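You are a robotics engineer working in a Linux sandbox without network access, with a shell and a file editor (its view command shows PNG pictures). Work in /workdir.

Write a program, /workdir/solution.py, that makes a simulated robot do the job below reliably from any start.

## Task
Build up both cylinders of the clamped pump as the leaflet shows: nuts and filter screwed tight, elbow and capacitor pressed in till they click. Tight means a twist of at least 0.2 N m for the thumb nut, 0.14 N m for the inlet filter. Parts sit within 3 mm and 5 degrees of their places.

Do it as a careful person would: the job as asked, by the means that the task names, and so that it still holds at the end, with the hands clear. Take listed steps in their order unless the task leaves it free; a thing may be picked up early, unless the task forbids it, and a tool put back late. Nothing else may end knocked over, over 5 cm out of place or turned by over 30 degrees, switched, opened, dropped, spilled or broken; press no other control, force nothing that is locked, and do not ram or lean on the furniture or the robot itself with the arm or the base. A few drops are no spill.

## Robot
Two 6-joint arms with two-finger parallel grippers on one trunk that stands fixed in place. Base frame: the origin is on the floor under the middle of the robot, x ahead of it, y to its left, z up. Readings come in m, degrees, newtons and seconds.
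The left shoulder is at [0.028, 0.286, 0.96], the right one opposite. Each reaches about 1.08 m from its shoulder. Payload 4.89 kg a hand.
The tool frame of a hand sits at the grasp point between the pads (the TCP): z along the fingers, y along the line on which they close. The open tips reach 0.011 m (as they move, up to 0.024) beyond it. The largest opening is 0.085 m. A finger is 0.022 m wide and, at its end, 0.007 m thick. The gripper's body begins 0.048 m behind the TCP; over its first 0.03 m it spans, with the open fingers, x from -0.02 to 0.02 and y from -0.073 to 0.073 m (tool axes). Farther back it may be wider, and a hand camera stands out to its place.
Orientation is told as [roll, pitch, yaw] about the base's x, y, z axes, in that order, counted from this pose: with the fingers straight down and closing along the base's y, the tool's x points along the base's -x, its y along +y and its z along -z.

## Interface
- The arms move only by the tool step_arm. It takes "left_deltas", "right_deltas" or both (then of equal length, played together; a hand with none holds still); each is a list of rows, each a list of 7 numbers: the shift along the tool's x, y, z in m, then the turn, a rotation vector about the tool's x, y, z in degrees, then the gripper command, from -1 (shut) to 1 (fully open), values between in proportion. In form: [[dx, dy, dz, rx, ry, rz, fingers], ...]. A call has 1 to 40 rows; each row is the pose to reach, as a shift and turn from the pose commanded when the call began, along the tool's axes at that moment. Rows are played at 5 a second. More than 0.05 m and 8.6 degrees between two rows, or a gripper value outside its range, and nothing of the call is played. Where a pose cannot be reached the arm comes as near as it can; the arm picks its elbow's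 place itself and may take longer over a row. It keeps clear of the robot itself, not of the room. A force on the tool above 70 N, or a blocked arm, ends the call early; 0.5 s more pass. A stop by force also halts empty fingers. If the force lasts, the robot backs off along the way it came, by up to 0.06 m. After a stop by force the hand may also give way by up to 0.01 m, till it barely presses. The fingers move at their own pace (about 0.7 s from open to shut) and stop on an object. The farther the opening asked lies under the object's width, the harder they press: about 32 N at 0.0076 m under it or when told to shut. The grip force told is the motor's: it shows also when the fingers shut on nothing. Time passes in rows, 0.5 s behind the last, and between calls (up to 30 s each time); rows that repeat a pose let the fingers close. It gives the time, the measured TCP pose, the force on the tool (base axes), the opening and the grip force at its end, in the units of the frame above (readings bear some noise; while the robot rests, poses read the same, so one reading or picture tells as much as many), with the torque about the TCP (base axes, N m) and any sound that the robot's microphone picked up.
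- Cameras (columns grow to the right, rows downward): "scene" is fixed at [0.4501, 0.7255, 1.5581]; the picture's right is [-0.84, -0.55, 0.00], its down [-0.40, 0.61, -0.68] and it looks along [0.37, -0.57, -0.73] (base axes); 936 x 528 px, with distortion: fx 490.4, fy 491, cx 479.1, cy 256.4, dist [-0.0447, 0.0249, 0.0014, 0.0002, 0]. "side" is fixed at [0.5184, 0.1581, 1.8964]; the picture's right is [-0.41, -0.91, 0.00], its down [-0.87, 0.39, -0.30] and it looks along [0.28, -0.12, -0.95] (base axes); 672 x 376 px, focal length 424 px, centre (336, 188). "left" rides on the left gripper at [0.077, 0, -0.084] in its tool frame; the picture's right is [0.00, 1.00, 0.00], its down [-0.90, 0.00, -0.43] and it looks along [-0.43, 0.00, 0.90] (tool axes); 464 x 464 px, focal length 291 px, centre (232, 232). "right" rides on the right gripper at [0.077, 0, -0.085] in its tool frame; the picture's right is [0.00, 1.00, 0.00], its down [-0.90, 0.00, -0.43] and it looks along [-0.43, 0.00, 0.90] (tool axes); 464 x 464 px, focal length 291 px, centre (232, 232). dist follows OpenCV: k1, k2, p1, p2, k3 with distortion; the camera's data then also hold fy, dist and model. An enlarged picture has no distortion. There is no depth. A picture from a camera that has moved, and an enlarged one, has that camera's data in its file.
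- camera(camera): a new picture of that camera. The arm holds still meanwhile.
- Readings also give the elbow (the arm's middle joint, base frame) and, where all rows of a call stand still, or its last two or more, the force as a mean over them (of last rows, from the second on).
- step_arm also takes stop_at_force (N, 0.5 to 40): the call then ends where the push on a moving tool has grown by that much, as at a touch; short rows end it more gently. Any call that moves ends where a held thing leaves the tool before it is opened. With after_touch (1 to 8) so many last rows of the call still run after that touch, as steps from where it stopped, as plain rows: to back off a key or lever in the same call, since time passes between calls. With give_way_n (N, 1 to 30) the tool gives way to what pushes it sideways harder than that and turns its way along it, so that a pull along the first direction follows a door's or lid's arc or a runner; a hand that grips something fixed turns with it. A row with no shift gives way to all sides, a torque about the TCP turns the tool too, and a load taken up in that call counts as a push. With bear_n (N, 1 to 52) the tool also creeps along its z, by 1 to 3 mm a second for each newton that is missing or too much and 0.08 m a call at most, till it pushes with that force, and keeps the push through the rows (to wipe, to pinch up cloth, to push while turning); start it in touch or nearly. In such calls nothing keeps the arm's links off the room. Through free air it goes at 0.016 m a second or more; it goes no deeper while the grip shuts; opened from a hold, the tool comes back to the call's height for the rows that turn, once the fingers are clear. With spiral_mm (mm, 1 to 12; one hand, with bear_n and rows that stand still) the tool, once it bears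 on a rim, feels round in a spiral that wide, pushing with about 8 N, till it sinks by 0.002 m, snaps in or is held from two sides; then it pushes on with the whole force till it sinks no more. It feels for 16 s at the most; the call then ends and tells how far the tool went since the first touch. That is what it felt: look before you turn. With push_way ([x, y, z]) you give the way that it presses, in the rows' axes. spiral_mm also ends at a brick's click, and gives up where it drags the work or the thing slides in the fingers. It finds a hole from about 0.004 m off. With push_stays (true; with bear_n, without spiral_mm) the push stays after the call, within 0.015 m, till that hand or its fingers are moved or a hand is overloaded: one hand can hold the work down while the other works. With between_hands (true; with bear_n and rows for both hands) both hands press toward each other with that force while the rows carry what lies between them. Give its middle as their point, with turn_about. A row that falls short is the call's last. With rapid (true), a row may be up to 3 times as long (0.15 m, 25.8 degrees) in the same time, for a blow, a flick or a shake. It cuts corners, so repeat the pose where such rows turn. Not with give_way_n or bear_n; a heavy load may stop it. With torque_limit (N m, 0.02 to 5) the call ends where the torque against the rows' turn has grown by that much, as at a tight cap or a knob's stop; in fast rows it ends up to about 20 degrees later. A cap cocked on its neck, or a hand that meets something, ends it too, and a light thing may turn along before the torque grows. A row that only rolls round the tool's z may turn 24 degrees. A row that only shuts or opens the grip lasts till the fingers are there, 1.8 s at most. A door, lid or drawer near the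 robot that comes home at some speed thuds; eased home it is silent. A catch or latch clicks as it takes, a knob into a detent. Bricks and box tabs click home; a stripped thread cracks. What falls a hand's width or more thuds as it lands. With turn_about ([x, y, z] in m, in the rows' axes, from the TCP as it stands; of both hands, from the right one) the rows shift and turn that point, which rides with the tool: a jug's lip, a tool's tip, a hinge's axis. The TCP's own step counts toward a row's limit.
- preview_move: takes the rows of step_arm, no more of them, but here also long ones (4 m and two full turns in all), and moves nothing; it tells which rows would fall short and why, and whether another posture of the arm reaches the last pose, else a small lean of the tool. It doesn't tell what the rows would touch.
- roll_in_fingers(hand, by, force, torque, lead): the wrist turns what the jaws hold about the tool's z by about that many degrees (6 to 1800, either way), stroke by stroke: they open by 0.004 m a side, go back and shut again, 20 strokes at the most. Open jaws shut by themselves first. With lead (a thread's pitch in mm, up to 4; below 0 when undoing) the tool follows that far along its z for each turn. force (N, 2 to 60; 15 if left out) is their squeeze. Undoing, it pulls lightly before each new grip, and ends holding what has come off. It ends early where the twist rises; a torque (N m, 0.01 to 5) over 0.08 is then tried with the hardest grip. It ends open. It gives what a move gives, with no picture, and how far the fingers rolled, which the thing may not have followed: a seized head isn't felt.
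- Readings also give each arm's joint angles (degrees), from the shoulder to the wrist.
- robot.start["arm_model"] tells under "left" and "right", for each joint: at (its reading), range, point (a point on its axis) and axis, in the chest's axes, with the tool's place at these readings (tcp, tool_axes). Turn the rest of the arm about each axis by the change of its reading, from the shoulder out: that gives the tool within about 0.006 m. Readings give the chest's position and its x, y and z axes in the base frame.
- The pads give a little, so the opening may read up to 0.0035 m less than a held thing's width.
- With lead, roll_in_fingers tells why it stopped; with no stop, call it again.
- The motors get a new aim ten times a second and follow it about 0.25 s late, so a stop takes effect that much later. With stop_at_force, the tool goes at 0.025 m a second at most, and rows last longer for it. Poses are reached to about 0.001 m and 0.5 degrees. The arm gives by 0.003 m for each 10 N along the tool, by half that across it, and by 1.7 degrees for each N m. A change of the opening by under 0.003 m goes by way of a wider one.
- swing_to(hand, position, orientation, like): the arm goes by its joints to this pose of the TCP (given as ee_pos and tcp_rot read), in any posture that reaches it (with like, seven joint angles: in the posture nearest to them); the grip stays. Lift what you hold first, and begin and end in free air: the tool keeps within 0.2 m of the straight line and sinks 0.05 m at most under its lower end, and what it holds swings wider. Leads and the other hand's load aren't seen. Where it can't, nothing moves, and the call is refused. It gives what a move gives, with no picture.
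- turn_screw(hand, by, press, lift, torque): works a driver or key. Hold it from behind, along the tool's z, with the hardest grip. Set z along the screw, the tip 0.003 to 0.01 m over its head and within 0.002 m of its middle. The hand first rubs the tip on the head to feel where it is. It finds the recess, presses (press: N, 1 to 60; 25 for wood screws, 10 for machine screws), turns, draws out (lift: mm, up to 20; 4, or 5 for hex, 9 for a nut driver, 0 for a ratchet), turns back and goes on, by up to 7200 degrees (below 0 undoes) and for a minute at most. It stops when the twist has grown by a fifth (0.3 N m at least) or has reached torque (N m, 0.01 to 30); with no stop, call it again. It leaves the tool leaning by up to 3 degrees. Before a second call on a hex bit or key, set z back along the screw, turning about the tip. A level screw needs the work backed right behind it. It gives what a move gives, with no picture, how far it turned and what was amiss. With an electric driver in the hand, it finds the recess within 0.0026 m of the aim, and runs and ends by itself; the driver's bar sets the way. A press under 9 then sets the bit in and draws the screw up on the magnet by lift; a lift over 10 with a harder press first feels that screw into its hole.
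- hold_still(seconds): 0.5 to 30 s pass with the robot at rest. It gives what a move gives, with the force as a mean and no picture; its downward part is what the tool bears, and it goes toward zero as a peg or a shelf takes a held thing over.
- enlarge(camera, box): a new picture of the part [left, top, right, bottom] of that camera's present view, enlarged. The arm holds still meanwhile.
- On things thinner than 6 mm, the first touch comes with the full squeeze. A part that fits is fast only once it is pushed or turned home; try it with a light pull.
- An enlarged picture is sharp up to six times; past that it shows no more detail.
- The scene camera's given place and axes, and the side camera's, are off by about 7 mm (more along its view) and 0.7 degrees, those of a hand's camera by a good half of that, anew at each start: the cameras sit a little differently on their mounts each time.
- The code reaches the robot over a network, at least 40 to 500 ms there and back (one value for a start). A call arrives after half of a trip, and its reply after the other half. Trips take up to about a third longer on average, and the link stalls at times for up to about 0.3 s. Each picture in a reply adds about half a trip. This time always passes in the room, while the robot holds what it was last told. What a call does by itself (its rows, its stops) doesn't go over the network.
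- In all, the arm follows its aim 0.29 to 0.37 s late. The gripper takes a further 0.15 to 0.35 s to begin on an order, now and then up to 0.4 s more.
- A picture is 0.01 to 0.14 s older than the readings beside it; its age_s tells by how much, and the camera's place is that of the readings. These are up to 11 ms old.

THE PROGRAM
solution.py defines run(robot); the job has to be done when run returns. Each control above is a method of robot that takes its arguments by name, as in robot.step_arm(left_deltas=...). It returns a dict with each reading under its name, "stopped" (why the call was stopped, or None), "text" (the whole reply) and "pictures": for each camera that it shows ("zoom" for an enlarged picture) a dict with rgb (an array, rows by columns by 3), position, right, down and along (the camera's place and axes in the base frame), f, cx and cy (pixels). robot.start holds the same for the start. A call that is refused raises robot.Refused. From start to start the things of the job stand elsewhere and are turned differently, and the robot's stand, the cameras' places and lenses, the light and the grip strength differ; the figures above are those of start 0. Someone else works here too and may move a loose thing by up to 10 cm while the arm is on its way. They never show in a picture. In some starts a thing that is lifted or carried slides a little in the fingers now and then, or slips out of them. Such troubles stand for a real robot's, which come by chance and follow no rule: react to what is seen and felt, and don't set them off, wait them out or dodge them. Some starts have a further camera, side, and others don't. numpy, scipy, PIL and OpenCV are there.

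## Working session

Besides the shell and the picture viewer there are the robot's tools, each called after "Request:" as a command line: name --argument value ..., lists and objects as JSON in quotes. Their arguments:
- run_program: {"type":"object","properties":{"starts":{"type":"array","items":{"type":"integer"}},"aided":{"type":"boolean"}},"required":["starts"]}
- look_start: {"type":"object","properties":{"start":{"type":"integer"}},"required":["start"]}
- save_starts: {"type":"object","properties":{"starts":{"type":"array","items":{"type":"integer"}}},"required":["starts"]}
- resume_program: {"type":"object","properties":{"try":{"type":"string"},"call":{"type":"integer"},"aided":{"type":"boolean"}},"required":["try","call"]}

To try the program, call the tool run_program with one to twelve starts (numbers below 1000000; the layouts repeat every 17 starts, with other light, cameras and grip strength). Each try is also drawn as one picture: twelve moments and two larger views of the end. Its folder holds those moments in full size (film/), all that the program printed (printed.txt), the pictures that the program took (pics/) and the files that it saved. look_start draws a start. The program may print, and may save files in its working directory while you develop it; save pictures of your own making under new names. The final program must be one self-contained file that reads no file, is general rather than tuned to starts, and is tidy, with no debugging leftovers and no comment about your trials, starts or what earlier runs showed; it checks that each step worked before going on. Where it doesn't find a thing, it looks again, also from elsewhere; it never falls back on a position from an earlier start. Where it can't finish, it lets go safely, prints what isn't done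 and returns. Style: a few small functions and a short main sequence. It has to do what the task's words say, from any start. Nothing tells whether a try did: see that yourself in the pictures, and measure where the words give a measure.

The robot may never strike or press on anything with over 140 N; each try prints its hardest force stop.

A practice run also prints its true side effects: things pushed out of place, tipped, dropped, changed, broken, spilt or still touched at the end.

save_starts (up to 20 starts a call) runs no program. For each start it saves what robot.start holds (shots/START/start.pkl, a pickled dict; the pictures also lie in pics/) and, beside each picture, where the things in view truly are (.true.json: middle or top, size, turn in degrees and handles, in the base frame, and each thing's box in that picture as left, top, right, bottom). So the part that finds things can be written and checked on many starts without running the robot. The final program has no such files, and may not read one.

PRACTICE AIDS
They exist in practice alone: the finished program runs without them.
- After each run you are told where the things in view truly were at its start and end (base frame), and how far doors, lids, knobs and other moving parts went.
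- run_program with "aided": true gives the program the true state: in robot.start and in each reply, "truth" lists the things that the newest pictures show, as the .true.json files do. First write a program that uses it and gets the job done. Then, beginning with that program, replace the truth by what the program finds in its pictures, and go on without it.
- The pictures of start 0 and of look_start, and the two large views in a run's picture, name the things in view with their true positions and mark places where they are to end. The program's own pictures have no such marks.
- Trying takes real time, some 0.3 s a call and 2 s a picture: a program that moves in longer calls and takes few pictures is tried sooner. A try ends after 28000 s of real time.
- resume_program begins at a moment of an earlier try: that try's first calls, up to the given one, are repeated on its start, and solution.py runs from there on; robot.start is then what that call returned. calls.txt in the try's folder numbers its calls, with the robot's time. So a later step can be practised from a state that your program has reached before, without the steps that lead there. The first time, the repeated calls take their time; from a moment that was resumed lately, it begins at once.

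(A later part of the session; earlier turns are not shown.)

View /workdir/tmp/v.png

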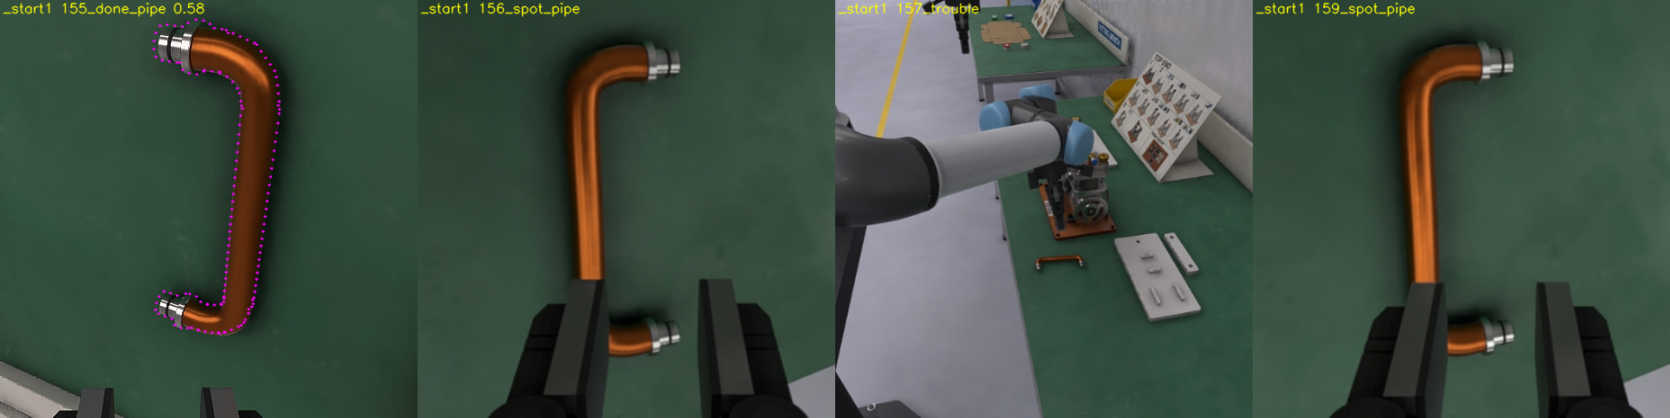

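```bash
cd /workdir && wc -l src/* && cat build.sh && cat src/a_head.py src/b_shapes.py
```

```text
   79 src/a_head.py
  238 src/b_shapes.py
  148 src/c_vision.py
  192 src/d_arm.py
  224 src/e_bench.py
  171 src/f_survey.py
  212 src/g_plan.py
  283 src/h_hands.py
   32 src/x_run.py
   58 src/z_dev.py
 1637 total
#!/bin/bash
# usage: [X=experiment.py] build.sh [run step [until]]
cd /workdir
R=None; [ -n "$1" ] && [ "$1" != - ] && R="'$(ls /workdir/runs/$1/state_$(printf %02d $2)_*.pkl)'"
( cat src/[a-w]_*.py src/z_dev.py; echo "RESUME, UNTIL = $R, ${3:-None}"; cat src/x_run.py $X ) > solution.py
python -c "import ast;ast.parse(open('solution.py').read())" && wc -l solution.py && echo $R
"""Builds up both cylinders of the clamped pump, in the order of the leaflet.

Poses are 4x4 matrices and lengths are metres, but the drawings of the parts are in mm.
A part's frame has its origin under its middle, z up, and x along the line on which it is gripped.
The pump's frame lies on the bench under its middle, with x to its back and y to its left.
"""
import re
from contextlib import suppress
from dataclasses import dataclass, replace
from functools import cache
from itertools import chain, product

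import cv2
import numpy as np
from scipy import fft, ndimage
from scipy.optimize import least_squares
from scipy.spatial import ConvexHull, cKDTree
from scipy.spatial.distance import cdist
from scipy.spatial.transform import Rotation

MM = 0.001
UP = np.array([0.0, 0.0, 1.0])
DOWN = np.diag([-1.0, 1.0, -1.0, 1.0])       # the tool with its fingers straight down


# ---------------------------------------------------------------- poses

def pose(place=(0, 0, 0), turn=(0, 0, 0)):
    """A pose from a place and a rotation vector in degrees."""
    matrix = np.eye(4)
    matrix[:3, :3] = Rotation.from_rotvec(turn, degrees=True).as_matrix()
    matrix[:3, 3] = place
    return matrix


def spun(yaw):
    return pose(turn=(0, 0, yaw))


def raised(frame, height):
    return pose(UP * height) @ frame


def turned(frame, yaw):
    """The pose, turned about the vertical through its origin."""
    return pose(frame[:3, 3]) @ spun(yaw) @ pose(-frame[:3, 3]) @ frame


def between(a, b):
    """The shift and the rotation vector (degrees) that lead from pose a to b, in a's axes."""
    step = np.linalg.solve(a, b)
    return np.r_[step[:3, 3], Rotation.from_matrix(step[:3, :3]).as_rotvec(degrees=True)]


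def carry(frame, points):
    return np.asarray(points) @ frame[:3, :3].T + frame[:3, 3]


def unit(vectors):
    return vectors / (np.linalg.norm(vectors, axis=-1, keepdims=True) + 1e-12)


def yaw_of(frame):
    return np.degrees(np.arctan2(frame[1, 0], frame[0, 0]))


def tilt_of(frame):
    return np.degrees(np.arccos(np.clip(frame[2, 2], -1, 1)))


def wrapped(angle):
    return (angle + 180) % 360 - 180


def apart(a, b):
    """The level distance of two poses."""
    return np.linalg.norm(a[:2, 3] - b[:2, 3])


# ---------------------------------------------------------------- what the things look like

# A tint weighs red, green and blue so that the inside of an edge comes out higher than the outside.
LIGHT, DARK = (0.33, 0.34, 0.33), (-0.33, -0.34, -0.33)
RED, BLUE, BRASS = (1, -1, 0), (-1, 0, 1), (0.7, 0.3, -1)
NOT_GREEN = (0.75, -1.5, 0.75)
ANY = None      # any change of colour counts


@dataclass
class Edge:
    """A visible edge: points with outward normals. With a wall under it, it shows the wall's foot
    on the near side; the wall of a hole (below 0) shows its foot on the far side."""
    points: np.ndarray
    normals: np.ndarray
    tint: tuple
    wall: float = 0.0

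    def seen_from(self, eye):
        """Its points as they show from there, and the directions across them and the line of sight."""
        sight = self.points - eye
        wall_shows = self.wall * np.sum(sight * self.normals, axis=1) < 0
        across = unit(np.cross(np.cross(UP, self.normals), sight))
        across *= np.sign(np.sum(across * self.normals, axis=1, keepdims=True))
        return self.points - np.outer(wall_shows, abs(self.wall) * UP), across


@dataclass
class Silhouette:
    """The silhouette of a body made of convex pieces, each given by its corners."""
    pieces: list
    tint: tuple

    def seen_from(self, eye):
        ahead = unit(self.pieces[0].mean(axis=0) - eye)
        right = unit(np.cross(ahead, (0.36, 0.48, 0.8)))
        axes = np.c_[right, np.cross(ahead, right)]

        def flat(points):
            return (points - eye) @ axes / ((points - eye) @ ahead)[:, None]

        hulls, found = [ConvexHull(flat(piece)) for piece in self.pieces], []
        count = (40 + 16 * len(hulls)) / sum(hull.area for hull in hulls)
        for piece, hull in zip(self.pieces, hulls):
            order = np.r_[hull.vertices, hull.vertices[0]]
            run = np.r_[0, np.cumsum(np.linalg.norm(np.diff(hull.points[order], axis=0), axis=1))]
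            marks = np.arange(0.5 / count, run[-1], 1 / count)
            points = np.stack([np.interp(marks, run, axis) for axis in piece[order].T], axis=1)
            across = unit(np.cross(np.diff(piece[order], axis=0)[np.searchsorted(run, marks) - 1], points - eye))
            outside = np.ones(len(points), bool)
            for other in hulls:
                if other is not hull:
                    outside &= (flat(points + MM * across) @ other.equations[:, :2].T + other.equations[:, 2]).max(axis=1) > 0
            found.append((points[outside], across[outside]))
        return tuple(map(np.vstack, zip(*found)))


def ring(radius, z, tint, at=((0, 0),), **more):
    angles = np.linspace(0, 2 * np.pi, int(np.clip(4 * radius, 16, 64)), endpoint=False)
    normals = np.c_[np.cos(angles), np.sin(angles), 0 * angles]
    points = np.vstack([normals * radius + (x, y, z) for x, y in at])
    return Edge(points * MM, np.tile(normals, (len(at), 1)), tint, **more)


def oblong(width, length, corner, z, tint, **more):
    """The outline of a rectangle with round corners."""
    core = np.array([width / 2 - corner, length / 2 - corner, 0])
    points, normals = [], []
    for quarter in range(4):
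        arc = np.radians(90 * quarter + np.array([0, 22.5, 45, 67.5, 90]))
        arc = np.c_[np.cos(arc), np.sin(arc), 0 * arc]
        start = core * np.sign(arc[2])
        end = core * np.sign(np.cross(UP, arc[2]))
        count = int(np.ceil(64 * np.linalg.norm(end - start) / (2 * width + 2 * length)))
        side = [start + (end - start) * (k + 0.5) / count + corner * arc[4] for k in range(count)]
        bend = arc[1:4] if corner > 2 else arc[:0]
        points += list(start + corner * bend) + side
        normals += list(bend) + [arc[4]] * count
    return Edge((np.array(points) + z * UP) * MM, np.array(normals), tint, **more)


def drum(radius, low, high, at=(0, 0)):
    return np.vstack([ring(radius, z, ANY, at=(at,)).points for z in (low, high)])


def tube(radius, start, end, z):
    """A drum that lies along y."""
    return drum(radius, start, end, at=(0, z))[:, (0, 2, 1)]


def slab(width, length, corner, low, high):
    return np.vstack([oblong(width, length, corner, z, ANY).points for z in (low, high)])


def stud_holes(z):
    return ring(3.35, z, DARK, at=((0, 34), (0, -34)))


def pipe_pieces():
    hoops = [carry(pose(np.array([0, 37.5, 20.25]) * MM, (-bend, 0, 0)), tube(5.75, 0, 0, 14)) for bend in (0, 30, 60, 90)]
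    leg = [drum(*sizes, at=(0, 51.5)) for sizes in ((5.75, 14, 20.25), (7.3, 10, 14), (5, 0, 10))]
    end = [np.vstack(pair) for pair in zip(hoops, hoops[1:])] + leg
    return [tube(5.75, -37.5, 37.5, 34.25)] + end + [piece * (1, -1, 1) for piece in end]


@dataclass
class Grip:
    """Where fingers close on a part: its width there, and how high over its foot the tips stay (mm).
    `turn` takes the line of closing from the part's x to another way."""
    width: float
    tips: float
    y: float = 0.0
    turn: tuple = (0, 0, 0)
    cost: float = 0.0


@dataclass
class Kind:
    count: int
    size: tuple             # mm
    turns: int              # the turn after which it looks the same, 0 if it is round
    body: list              # its convex pieces
    grips: list
    top: list               # the edges that show from above,
    side: list = ()         # from the side,
    below: list = ()        # and besides those from below
    lies: list = ()         # the turns from upright in which it may come to rest
    perch: float = 0.0      # how high over the bench it waits, in mm

    @property
    def thin(self):
        return self.size[2] < 3


UPRIGHT, OVER = (0, 0, 0), (180, 0, 0)
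SIDE, OTHER_SIDE, EDGE, OTHER_EDGE = (90, 0, 0), (-90, 0, 0), (0, 90, 0), (0, -90, 0)
CAN = np.vstack([drum(15, 1, 53.5), drum(13.5, 0, 55)])
SLEEVE = [drum(25, 0, 34)]
PLATE = [slab(56, 86, 14, 0, 10), slab(5, 10, 1, 10, 19)]
REED = [slab(14, 40, 6.9, 0, 1)]
KEEPER = [slab(14, 32, 4.5, 0, 6)]
HEAD = [slab(56, 86, 14, 0, 22), drum(9.5, 22, 26, at=(-14, 0))]
NUT = [drum(12.4, 3.3, 11.7), drum(7, 0, 3)]
ELBOW = [np.vstack([slab(15.7, 15.7, 2.1, 10.3, 29.5), slab(12, 12, 2.1, 9.3, 30.7)]), drum(4.5, 0, 10), tube(6.8, 20.8, 22.7, 23)]
FILTER = [np.vstack([drum(16, 21, 44), drum(15, 20, 47)]), drum(7.6, 8, 20), drum(4.5, 0, 8)]
PIPE = pipe_pieces()
COLLAR = Silhouette(ELBOW[2:], BLUE)
PISTON_EDGES = [ring(3.8, 0, DARK), ring(21, -1, BRASS, wall=4 * MM), ring(18.6, -0.5, BLUE)]


def head_kind(boss):
    return Kind(1, (56, 86, 26), 360, HEAD, [Grip(56, 5)],
                top=[oblong(56, 86, 14, 22, NOT_GREEN, wall=22 * MM), ring(9.5, 26, boss, at=((-14, 0),), wall=4 * MM),
                     ring(5.4, 22, DARK, at=((14, 0),)), stud_holes(22)],
                side=[Silhouette(HEAD, ANY)], below=[stud_holes(0)], lies=[OVER, SIDE, OTHER_SIDE])


KINDS = {
    "capacitor": Kind(
        1, (30, 30, 62), 0, [CAN], [Grip(30, 26), Grip(30, 38, cost=0.7)],
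        top=[ring(13, 54.6, DARK), ring(15, 53.5, LIGHT)],
        side=[Silhouette([CAN], ANY), Silhouette([drum(15, 31, 47)], BLUE)], lies=[SIDE]),
    "sleeve": Kind(
        2, (50, 50, 34), 0, SLEEVE, [Grip(50, 8), Grip(50, 19, cost=0.7)],
        top=[ring(24.8, 33.7, (1.1, -1.2, 1.1)), ring(22, 33, DARK)], side=[Silhouette(SLEEVE, ANY)], lies=[SIDE]),
    "plate": Kind(
        2, (56, 86, 10), 180, PLATE, [Grip(56, 2.5)],
        top=[oblong(55.6, 85.6, 14, 10, LIGHT), stud_holes(10),
             ring(3.6, 10.4, DARK, at=((12.5, 0), (-12.5, 0), (0, 13.5), (0, -13.5)))],
        side=[Silhouette(PLATE, ANY)], below=[stud_holes(0)], lies=[OVER, SIDE]),
    "reed": Kind(
        2, (14, 40, 1), 180, REED, [Grip(14, -3.5)],
        top=[oblong(14, 40, 6.9, 1, BLUE, wall=MM), oblong(6, 11, 0.5, 1, BRASS, wall=-MM)],
        side=[Silhouette(REED, ANY), oblong(6, 11, 0.5, 1, ANY, wall=-MM)], perch=21),
    "keeper": Kind(
        2, (14, 32, 7), 180, KEEPER, [Grip(14, 1), Grip(32, 1, turn=(0, 0, 90), cost=3)],
        top=[oblong(13.6, 31, 4.5, 5.5, BRASS), oblong(6.2, 11.2, 0.5, 6.5, BLUE)],
        side=[Silhouette(KEEPER, BRASS)], lies=[EDGE], perch=21),
    "gasket": Kind(
        2, (56, 86, 2), 180, [slab(56, 86, 14, 0, 2)], [Grip(56, -4.5)],
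        top=[oblong(56, 86, 14, 2, RED, wall=2 * MM), oblong(38, 48, 5, 2, (-1, 1, 0), wall=-2 * MM)], perch=21),
    "inlet head": head_kind(BLUE),
    "outlet head": head_kind(RED),
    "nut": Kind(
        4, (25, 25, 12), 0, NUT, [Grip(25, 3.5)],
        top=[ring(12.2, 11.8, BRASS), ring(3.3, 12, DARK)],
        side=[Silhouette(NUT, BRASS)], below=[ring(3.3, 0, DARK)], lies=[OVER, SIDE]),
    "elbow": Kind(
        1, (16, 46, 31), 360, ELBOW,
        [Grip(16, 13), Grip(16, 19, cost=0.5), Grip(31, 12.5, y=7.5, turn=(0, 0, 90), cost=1)],
        top=[oblong(15.7, 15.7, 1, 29, BRASS), COLLAR],
        side=[Silhouette(ELBOW[:2], BRASS), COLLAR], lies=[EDGE, OTHER_EDGE, SIDE, OVER]),
    "filter": Kind(
        1, (32, 32, 47), 0, FILTER, [Grip(32, 23)],
        top=[ring(11, 47.3, BRASS), ring(16, 44, DARK, wall=24 * MM)],
        side=[Silhouette(FILTER[:1], ANY), Silhouette(FILTER[1:], BRASS)], lies=[SIDE, OVER]),
    "pipe": Kind(
        1, (12, 118, 40), 180, PIPE, [Grip(11.5, 28.25, turn=(0, roll, 0)) for roll in range(-90, 91, 10)],
        top=[Silhouette(PIPE, RED)], lies=[(0, 94, 0)]),
}


@dataclass
class Seat:
    """Where a part belongs on the pump (mm and degrees), how high over that it first meets
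    something on its way down, and how it is made fast."""
    name: str
    x: float
    y: float
    z: float
    yaw: float
    entry: float
    click: bool = False
    twist: float = 0.0
    pitch: float = 0.0

    @property
    def frame(self):
        return pose(np.array([self.x, self.y, self.z]) * MM) @ spun(self.yaw)


LEFT, RIGHT = 65.5, -65.5
LEAFLET = [
    Seat("capacitor", -68, 0, 55, 0, 18, click=True),
    *(Seat("sleeve", 0, y, 122, 0, 29) for y in (LEFT, RIGHT)),
    *(Seat("plate", 0, y, 156, 90, 41) for y in (LEFT, RIGHT)),
    *(Seat("reed", 0, y, 166, 90, 9) for y in (LEFT, RIGHT)),
    *(Seat("keeper", 0, y, 167, 90, 8) for y in (LEFT, RIGHT)),
    *(Seat("gasket", 0, y, 166, 90, 31) for y in (LEFT, RIGHT)),
    Seat("inlet head", 0, LEFT, 168, -90, 29),
    Seat("outlet head", 0, RIGHT, 168, 90, 29),
    *(Seat("nut", x, y, 190, 0, 7, twist=0.2, pitch=1) for y in (LEFT, RIGHT) for x in (34, -34)),
    Seat("elbow", 0, RIGHT - 14, 185, 180, 9, click=True),
    Seat("filter", 0, LEFT + 14, 185, 0, 9, twist=0.14, pitch=1.5),
    Seat("pipe", 0, 0, 180, 0, 10),
]
```

```bash
cd /workdir && cat src/c_vision.py src/d_arm.py
```

```text
# ---------------------------------------------------------------- seeing

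class View:
    """A picture with its camera's pose (axes: right, down, along)."""

    def __init__(self, picture, camera):
        self.camera, self.focal = camera, picture["f"]
        self.middle = np.array([picture["cx"], picture["cy"]]) - 0.5
        self.rgb = picture["rgb"]
        self.smooth = cv2.GaussianBlur(self.rgb.astype(np.float32), (0, 0), 0.6)

    def pixels(self, points):
        local = carry(np.linalg.inv(self.camera), points)
        return self.middle + self.focal * local[..., :2] / np.maximum(local[..., 2:], 1e-6)

    def shows(self, points):
        pixels = self.pixels(points)
        return np.all((pixels > 2) & (pixels < np.array(self.rgb.shape[1::-1]) - 3), axis=-1)

    def grain(self, point):
        """The size of a pixel at this point."""
        return (point - self.camera[:3, 3]) @ self.camera[:3, 2] / self.focal

    def colours(self, points, blur=0.0):
        image = cv2.GaussianBlur(self.smooth, (0, 0), blur) if blur else self.smooth
        return cv2.remap(image, self.pixels(points).astype(np.float32), None, cv2.INTER_LINEAR,
                         borderMode=cv2.BORDER_REPLICATE)

    def cast(self, points, z):
        """Where the rays through these points meet the height z."""
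        eye = self.camera[:3, 3]
        return eye + (points - eye) * (z - eye[2]) / (points[..., 2:] - eye[2])


def camera_of(picture):
    frame = pose(picture["position"])
    frame[:3, :3] = Rotation.from_matrix(np.c_[picture["right"], picture["down"], picture["along"]]).as_matrix()
    return frame


def outline(view, edge, frame):
    points, across = edge.seen_from(np.linalg.solve(frame, view.camera)[:3, 3])
    return carry(frame, points), across @ frame[:3, :3].T


def edges_of(name, frame, view):
    """The edges that a part shows in a view."""
    kind, facing = KINDS[name], unit(np.linalg.solve(frame, view.camera)[:3, 3])[2]
    if facing > 0.45 or not kind.side:
        return kind.top
    return [*kind.side, *kind.below] if facing < -0.6 else kind.side


def find_edge(view, edge, frame, reach):
    """Looks across an edge for the step in its tint. Gives the points, the directions,
    how far out the step lies, and how clear it is (0 to 1)."""
    points, across = outline(view, edge, frame)
    step = max(view.grain(frame[:3, 3]) / 2, reach / 20)
    count = int(np.ceil(reach / step)) + 3
    offsets = np.arange(-count, count + 1) * step
    colours = view.colours(points[:, None] + across[:, None] * offsets[:, None])
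    colours /= colours.mean(axis=(1, 2), keepdims=True) + 20
    change = colours[:, :-4] + colours[:, 1:-3] - colours[:, 3:-1] - colours[:, 4:]
    slope = np.sqrt(np.mean(change ** 2, axis=2)) if edge.tint is ANY else change @ np.array(edge.tint)
    offsets = offsets[2:-2]
    peak = (slope[:, 1:-1] >= slope[:, :-2]) & (slope[:, 1:-1] > slope[:, 2:])
    best = 1 + np.argmax(peak * slope[:, 1:-1] / (1 + (offsets[1:-1] / reach) ** 2), axis=1)
    rows = np.arange(len(points))
    before, at, after = (slope[rows, best + k] for k in (-1, 0, 1))
    shift = offsets[best] + step * np.clip((after - before) / (2 * (2 * at - before - after) + 1e-9), -0.5, 0.5)
    clear = np.clip((at - 0.04) / 0.1, 0, 1) * peak[rows, best - 1] * view.shows(points)
    return points, across, shift, clear


def shares(sights, frame, within):
    """For pairs of a view and an edge, the share of the edge that is seen where it belongs."""
    found = [find_edge(view, edge, frame, 2 * within) for view, edge in sights]
    return np.array([np.mean(clear * (abs(shift) < within)) for _, _, shift, clear in found])


def fit(sights, start, play, reach, axes=np.eye(4), fine=0.4 * MM):
    """Fits a thing's pose to pairs of a view and an edge. `play` tells how far it may lie from the start,
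    as three lengths and three angles in these axes. Gives the pose and the share of each edge that is seen."""
    frame, fine = start, max(fine, 1.2 * sights[0][0].grain(start[:3, 3]))
    turn = np.kron(np.eye(2), axes[:3, :3].T @ start[:3, :3]) / np.array(play)[:, None]
    stiffness = turn.T @ turn
    for span in np.r_[np.geomspace(max(reach, fine), fine, 6), fine]:
        found = [find_edge(view, edge, frame, span) for view, edge in sights]
        points, across, shift, clear = map(np.concatenate, zip(*found))
        local, normal = carry(np.linalg.inv(frame), points), across @ frame[:3, :3]
        slopes = np.c_[normal, np.radians(np.cross(local, normal))]
        change, pull = np.zeros(6), stiffness @ between(start, frame)
        for _ in range(4):
            weights = clear / (1 + ((shift - slopes @ change) / (0.3 * span)) ** 2) / span ** 2
            change = np.linalg.solve(slopes.T @ (slopes * weights[:, None]) + stiffness, slopes.T @ (weights * shift) - pull)
        frame = frame @ pose(change[:3], change[3:])
    return frame, shares(sights, frame, fine)


def grade(seen):
    return (seen.mean() + seen.min()) / 2


def slope_field(image, shade, tint):
    """The directions in which a tint falls off, as complex numbers; with any change of colour, their squares."""
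    rows, columns = np.gradient(image if tint is ANY else image @ np.float32(tint)[:, None], axis=(0, 1))
    power = 2 if tint is ANY else 1
    field = np.mean((-columns - 1j * rows) ** power, axis=2)
    strength = abs(field) ** (1 / power) / shade
    return field / (abs(field) + 1e-9) * strength / (strength + 0.05), power


def search(view, edges, frame, half, turns, most):
    """Slides a thing's edges over a level square round this pose of it, and turns them about the vertical.
    Gives the likeliest places as (score, pose), and the size of the steps."""
    shape = [outline(view, edge, frame)[0] for edge in edges]
    centre, top = frame[:3, 3], np.median(shape[0][:, 2])
    size = np.linalg.norm(np.vstack(shape)[:, :2] - centre[:2], axis=1).max()
    cell = max(size / 14, half / 125, 1 * MM)
    count = fft.next_fast_len(int(2 * half / cell))
    ticks = (np.arange(count) - count // 2) * cell
    grid = np.stack(np.meshgrid(centre[0] + ticks, centre[1] + ticks, top), axis=-1)[:, :, 0]
    image = view.colours(grid, blur=0.55 * cell / view.grain(centre))
    shade = (cv2.blur(image.mean(axis=2), (5, 5)) + 20) / np.maximum(view.shows(grid), 1e-3)
    fields, powers = zip(*(slope_field(image, shade, edge.tint) for edge in edges))
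    spectra = fft.fft2(np.complex64(fields))
    poses = [turned(frame, yaw) for yaw in (np.arange(0, turns, np.degrees(1.6 * cell / size)) if turns else [0])]
    scores = []
    for trial in poses:
        kernels = np.zeros_like(spectra)
        for kernel, edge, power in zip(kernels, edges, powers):
            points, across = outline(view, edge, trial)
            points, beyond = view.cast(points, top), view.cast(points + MM * across, top)
            cells = np.round((centre - points)[:, :2] / cell).astype(int) % count
            np.add.at(kernel, (cells[:, 1], cells[:, 0]), (unit(beyond - points) @ (1, -1j, 0)) ** power / len(points))
        scores.append(fft.ifft2((fft.fft2(kernels) * spectra).mean(axis=0)).real)
    best, turn = np.max(scores, axis=0), np.argmax(scores, axis=0)
    rows, columns = np.nonzero((best == ndimage.maximum_filter(best, 9)) & (best > 0.15))
    order = np.argsort(-best[rows, columns])[:most]
    return [(best[r, c], pose((ticks[c], ticks[r], 0)) @ poses[turn[r, c]]) for r, c in zip(rows[order], columns[order])], cell


def sightings(view, edges, frame, half, turns, most, rise=0.1 * MM):
    """The things with these edges that rest as in this pose and near it, as (grade, pose), the best first."""
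    starts, cell = search(view, edges[:2], frame, half, turns, most)
    play = (0.01, 0.01, rise, 0.01, 0.01, 10)
    fits = [fit([(view, edge) for edge in edges], start, play, 2 * cell) for _, start in starts]
    return sorted(((grade(seen), frame) for frame, seen in fits), key=lambda found: -found[0])
# ---------------------------------------------------------------- the arms

class Trouble(Exception):
    """A step did not work out."""


WRIST, WRIST_LINK, ARM_OFFSET, STRETCH = 0.242, 0.1, 0.134, 0.806
WIDEST = 0.085
SIGHT = np.array([0.0, -np.sin(np.radians(15)), np.cos(np.radians(15))])    # clear of the fingers in the picture


def tip_reach(opening):
    """How far the finger tips reach beyond the TCP."""
    return 0.024 - 0.058 + np.sqrt(0.058 ** 2 - (opening / 2 - 0.0055) ** 2)


@cache
def hand_balls(opening):
    """The fingers, and the rest of the hand, as balls in the tool's frame."""
    tip, side = tip_reach(opening) / MM, opening / 2 / MM
    fingers = [(x, way * (side + 3.5), tip - back, 4) for way in (-1, 1) for x in (-7.5, 0, 7.5) for back in range(4, 37, 8)]
    links = np.linspace((0, side + 12, tip - 47, 15), (0, side / 4 + 37, -68, 21), 3)
    body = [(0, 0, -68, 22), (0, 0, -135, 39), (0, 0, -165, 42), (0, 0, -195, 42), (80, 0, -94, 21), (50, 0, -108, 12)]
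    body += [(26 * np.cos(angle), 26 * np.sin(angle), -108, 13) for angle in np.radians(range(0, 360, 30))]
    body += [(-49, y, z, 7) for y in (-12, 0, 12) for z in (-84, -97, -110)]
    return np.array(fingers) * MM, np.vstack([links, links * (1, -1, 1, 1), body]) * MM


def lean_and_spin(tool):
    """Splits a tool's orientation into its lean from straight down and its turn about the vertical."""
    axis = np.cross(-UP, tool[:3, 2])
    lean = unit(axis) * np.degrees(np.arctan2(np.linalg.norm(axis), -tool[2, 2]))
    return lean, yaw_of(pose(turn=-lean) @ tool @ DOWN)


class Arm:
    def __init__(self, robot, name):
        self.robot, self.name = robot, name
        self.side = 1 if name == "left" else -1
        self.base = np.add(robot.start["chest position"], robot.start["arm_model"][name]["point"][0])
        self.sounds = []
        self.read(robot.start)
        self.aim = self.now
        self.opening = WIDEST
        picture = robot.start["pictures"][name]
        self.mount = np.linalg.solve(self.now, camera_of(picture))
        self.focal, self.size = picture["f"], picture["rgb"].shape[0]

    def read(self, reply):
        self.reply = reply
        self.sounds += re.findall(r"\w+", " ".join(re.findall(r"heard: (.*)", reply["text"])))
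        self.now = pose(reply[self.name + "_ee_pos"])
        self.now[:3, :3] = Rotation.from_euler("xyz", reply[self.name + "_tcp_rot"], degrees=True).as_matrix()
        self.now = self.now @ DOWN
        self.gap = reply[self.name + "_finger_gap"]
        self.force = np.array(reply.get(self.name + "_mean force", reply[self.name + "_wrist_force"]))

    def joints(self, tool):
        """For a tool pose: the arm's pan, its sideways axis, and the two middles of its wrist."""
        wrist = tool[:3, 3] - WRIST * tool[:3, 2]
        x, y, _ = wrist - self.base
        pan = np.arctan2(y, x) + self.side * np.arcsin(min(1.0, ARM_OFFSET / np.hypot(x, y)))
        sideways = np.array([-np.sin(pan), np.cos(pan), 0.0])
        return np.degrees(pan), sideways, wrist, wrist - WRIST_LINK * unit(np.cross(tool[:3, 2], sideways))

    def overreach(self, tool):
        _, sideways, _, inner = self.joints(tool)
        return np.linalg.norm(inner + self.side * ARM_OFFSET * sideways - self.base) - STRETCH

    def roll(self, tool):
        """The angle of the last joint."""
        _, _, wrist, inner = self.joints(tool)
        link = unit(wrist - inner)
        return np.degrees(np.arctan2(-tool[:3, 1] @ link, tool[:3, 1] @ np.cross(link, tool[:3, 2])))

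    def reaches(self, tool):
        return self.overreach(tool) < 0 and abs(self.roll(tool)) < 172

    def drawn_in(self, tool):
        """The pose, drawn toward the shoulder as far as it has to be."""
        while self.overreach(tool) > 0:
            tool = pose(unit((self.base - tool[:3, 3]) * (1, 1, 0)) * 0.005) @ tool
        return tool

    def balls(self, tool, opening):
        """The fingers, and the rest of the arm, as balls: rows of a middle and a radius."""
        _, sideways, wrist, inner = self.joints(tool)
        joint = inner + self.side * ARM_OFFSET * sideways
        forearm = [joint + unit(self.base - joint) * way for way in np.arange(0.04, 0.25, 0.04)]
        links = np.vstack([np.linspace(wrist, 1.2 * inner - 0.2 * wrist, 5), np.linspace(inner, 1.15 * joint - 0.15 * inner, 6), forearm])
        fingers, body = (np.c_[carry(tool, balls[:, :3]), balls[:, 3]] for balls in hand_balls(opening))
        return fingers, np.vstack([body, np.c_[links, np.full(len(links), 0.044)]])

    def path(self, start, goal, stride):
        """Poses on the straight way, turning the way that the last joint allows."""
        ends = []
        for tool in (start, goal):
            lean, spin = lean_and_spin(tool)
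            about = self.joints(tool)[0] + self.roll(tool)
            ends.append(np.r_[tool[:3, 3], lean, about + wrapped(spin - about)])
        change = ends[1] - ends[0]
        turn = np.linalg.norm(change[3:6]) + abs(change[6])
        count = int(max(np.linalg.norm(change[:3]) / stride, turn / 8)) + 1
        return [pose(at[:3], at[3:6]) @ spun(at[6]) @ DOWN for at in np.linspace(*ends, count + 1)[1:]]

    def play(self, poses, **options):
        """Plays poses as rows. Gives why the robot stopped, or None."""
        for first in range(0, len(poses), 21):
            batch, start = poses[first:first + 21], self.aim
            fingers = 2 * self.opening / WIDEST - 1
            rows = [[*between(start, tool).tolist(), fingers] for tool in batch]
            self.read(self.robot.step_arm(**{self.name + "_deltas": rows}, **options))
            self.aim = self.commanded(start, batch[-1], options)
            if self.reply["stopped"]:
                return self.reply["stopped"]
        return None

    def commanded(self, start, goal, options):
        """The commanded pose after a call: the rows of the next one count from there."""
        way, miss = (goal - start)[:3, 3], between(goal, self.now)
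        if self.reply["stopped"] and "stop_at_force" in options:
            return pose(unit(way) * ((self.now - goal)[:3, 3] @ unit(way))) @ goal
        if self.reply["stopped"] or "bear_n" in options or np.linalg.norm(miss[:3]) > 0.005:
            return self.now
        return goal @ pose(0.25 * miss[:3], 0.5 * miss[3:]) if np.linalg.norm(way) > 0.05 else goal

    def move(self, *goals, stride=0.045, **options):
        poses = []
        for start, goal in zip((self.aim,) + goals, goals):
            poses += self.path(start, goal, stride)
        return self.play(poses, **options)

    def go(self, *goals, stride=0.045):
        """A move through free air."""
        for way in (goals, goals[-1:]):
            stopped = self.move(*way, stride=stride)
            if stopped:
                break
            if np.linalg.norm(between(goals[-1], self.now)[:3]) < 0.005:
                return
            note("not arrived", between(goals[-1], self.now))
        raise Trouble(f"the {self.name} arm did not arrive ({stopped})")

    def settle(self, goal, within):
        """A short move through free air, made again till the tool stands truly over the goal."""
        for _ in range(5):
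            if self.move(goal, stride=0.01):
                raise Trouble(f"the {self.name} arm was stopped ({self.reply['stopped']})")
            miss = (self.now - goal)[:3, 3]
            self.aim = pose(miss) @ goal
            if np.linalg.norm(miss * (1, 1, 0.5)) < within:
                break

    def grip(self, opening):
        self.opening = min(opening, WIDEST)
        return self.play([self.aim])

    def holds_something(self):
        self.play([self.aim] * 4)
        return self.gap > self.opening + 0.002

    def bear_down(self, force, rows, **options):
        return self.play([self.aim] * rows, bear_n=force, push_way=(-self.aim[2, :3]).tolist(), **options)

    def twist(self, **given):
        """Turns what the fingers hold, stroke by stroke. Gives how many turns they made."""
        self.read(self.robot.roll_in_fingers(hand=self.name, **given))
        self.aim, self.opening = self.now, self.gap
        return abs(float(re.search(r"fingers rolled: (-?[\d.]+)", self.reply["text"])[1])) / 360

    def look(self, point, half):
        """An enlarged view of the place within `half` of a point."""
        camera = self.now @ self.mount
        x, y, depth = carry(np.linalg.inv(camera), point)
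        reach = float(np.clip(self.focal * half / depth, self.size / 12, self.size / 2 - 1))
        middle = np.clip(self.size / 2 + self.focal * np.array([x, y]) / depth, reach, self.size - reach)
        box = np.r_[middle - reach, middle + reach].tolist()
        return View(self.robot.enlarge(camera=self.name, box=box)["pictures"]["zoom"], camera)

    def sight(self, point, slant, bearing=0):
        """A line of sight to a point. At a bearing of 0 it slants away from the shoulder."""
        outward = carry(spun(bearing), unit((point - self.base) * (1, 1, 0)))
        return outward * np.sin(np.radians(slant)) - UP * np.cos(np.radians(slant))

    def facing(self, point, sight, distance, spin):
        """The tool pose from which the camera sees a point along this line."""
        x, y, _ = point - self.base
        tool = spun(np.degrees(np.arctan2(y, x)) + spin) @ DOWN
        tool[:3, :3] = Rotation.align_vectors(sight, (tool @ self.mount)[:3, :3] @ SIGHT)[0].as_matrix() @ tool[:3, :3]
        return pose(point - distance * sight - (tool @ self.mount)[:3, 3]) @ tool
```

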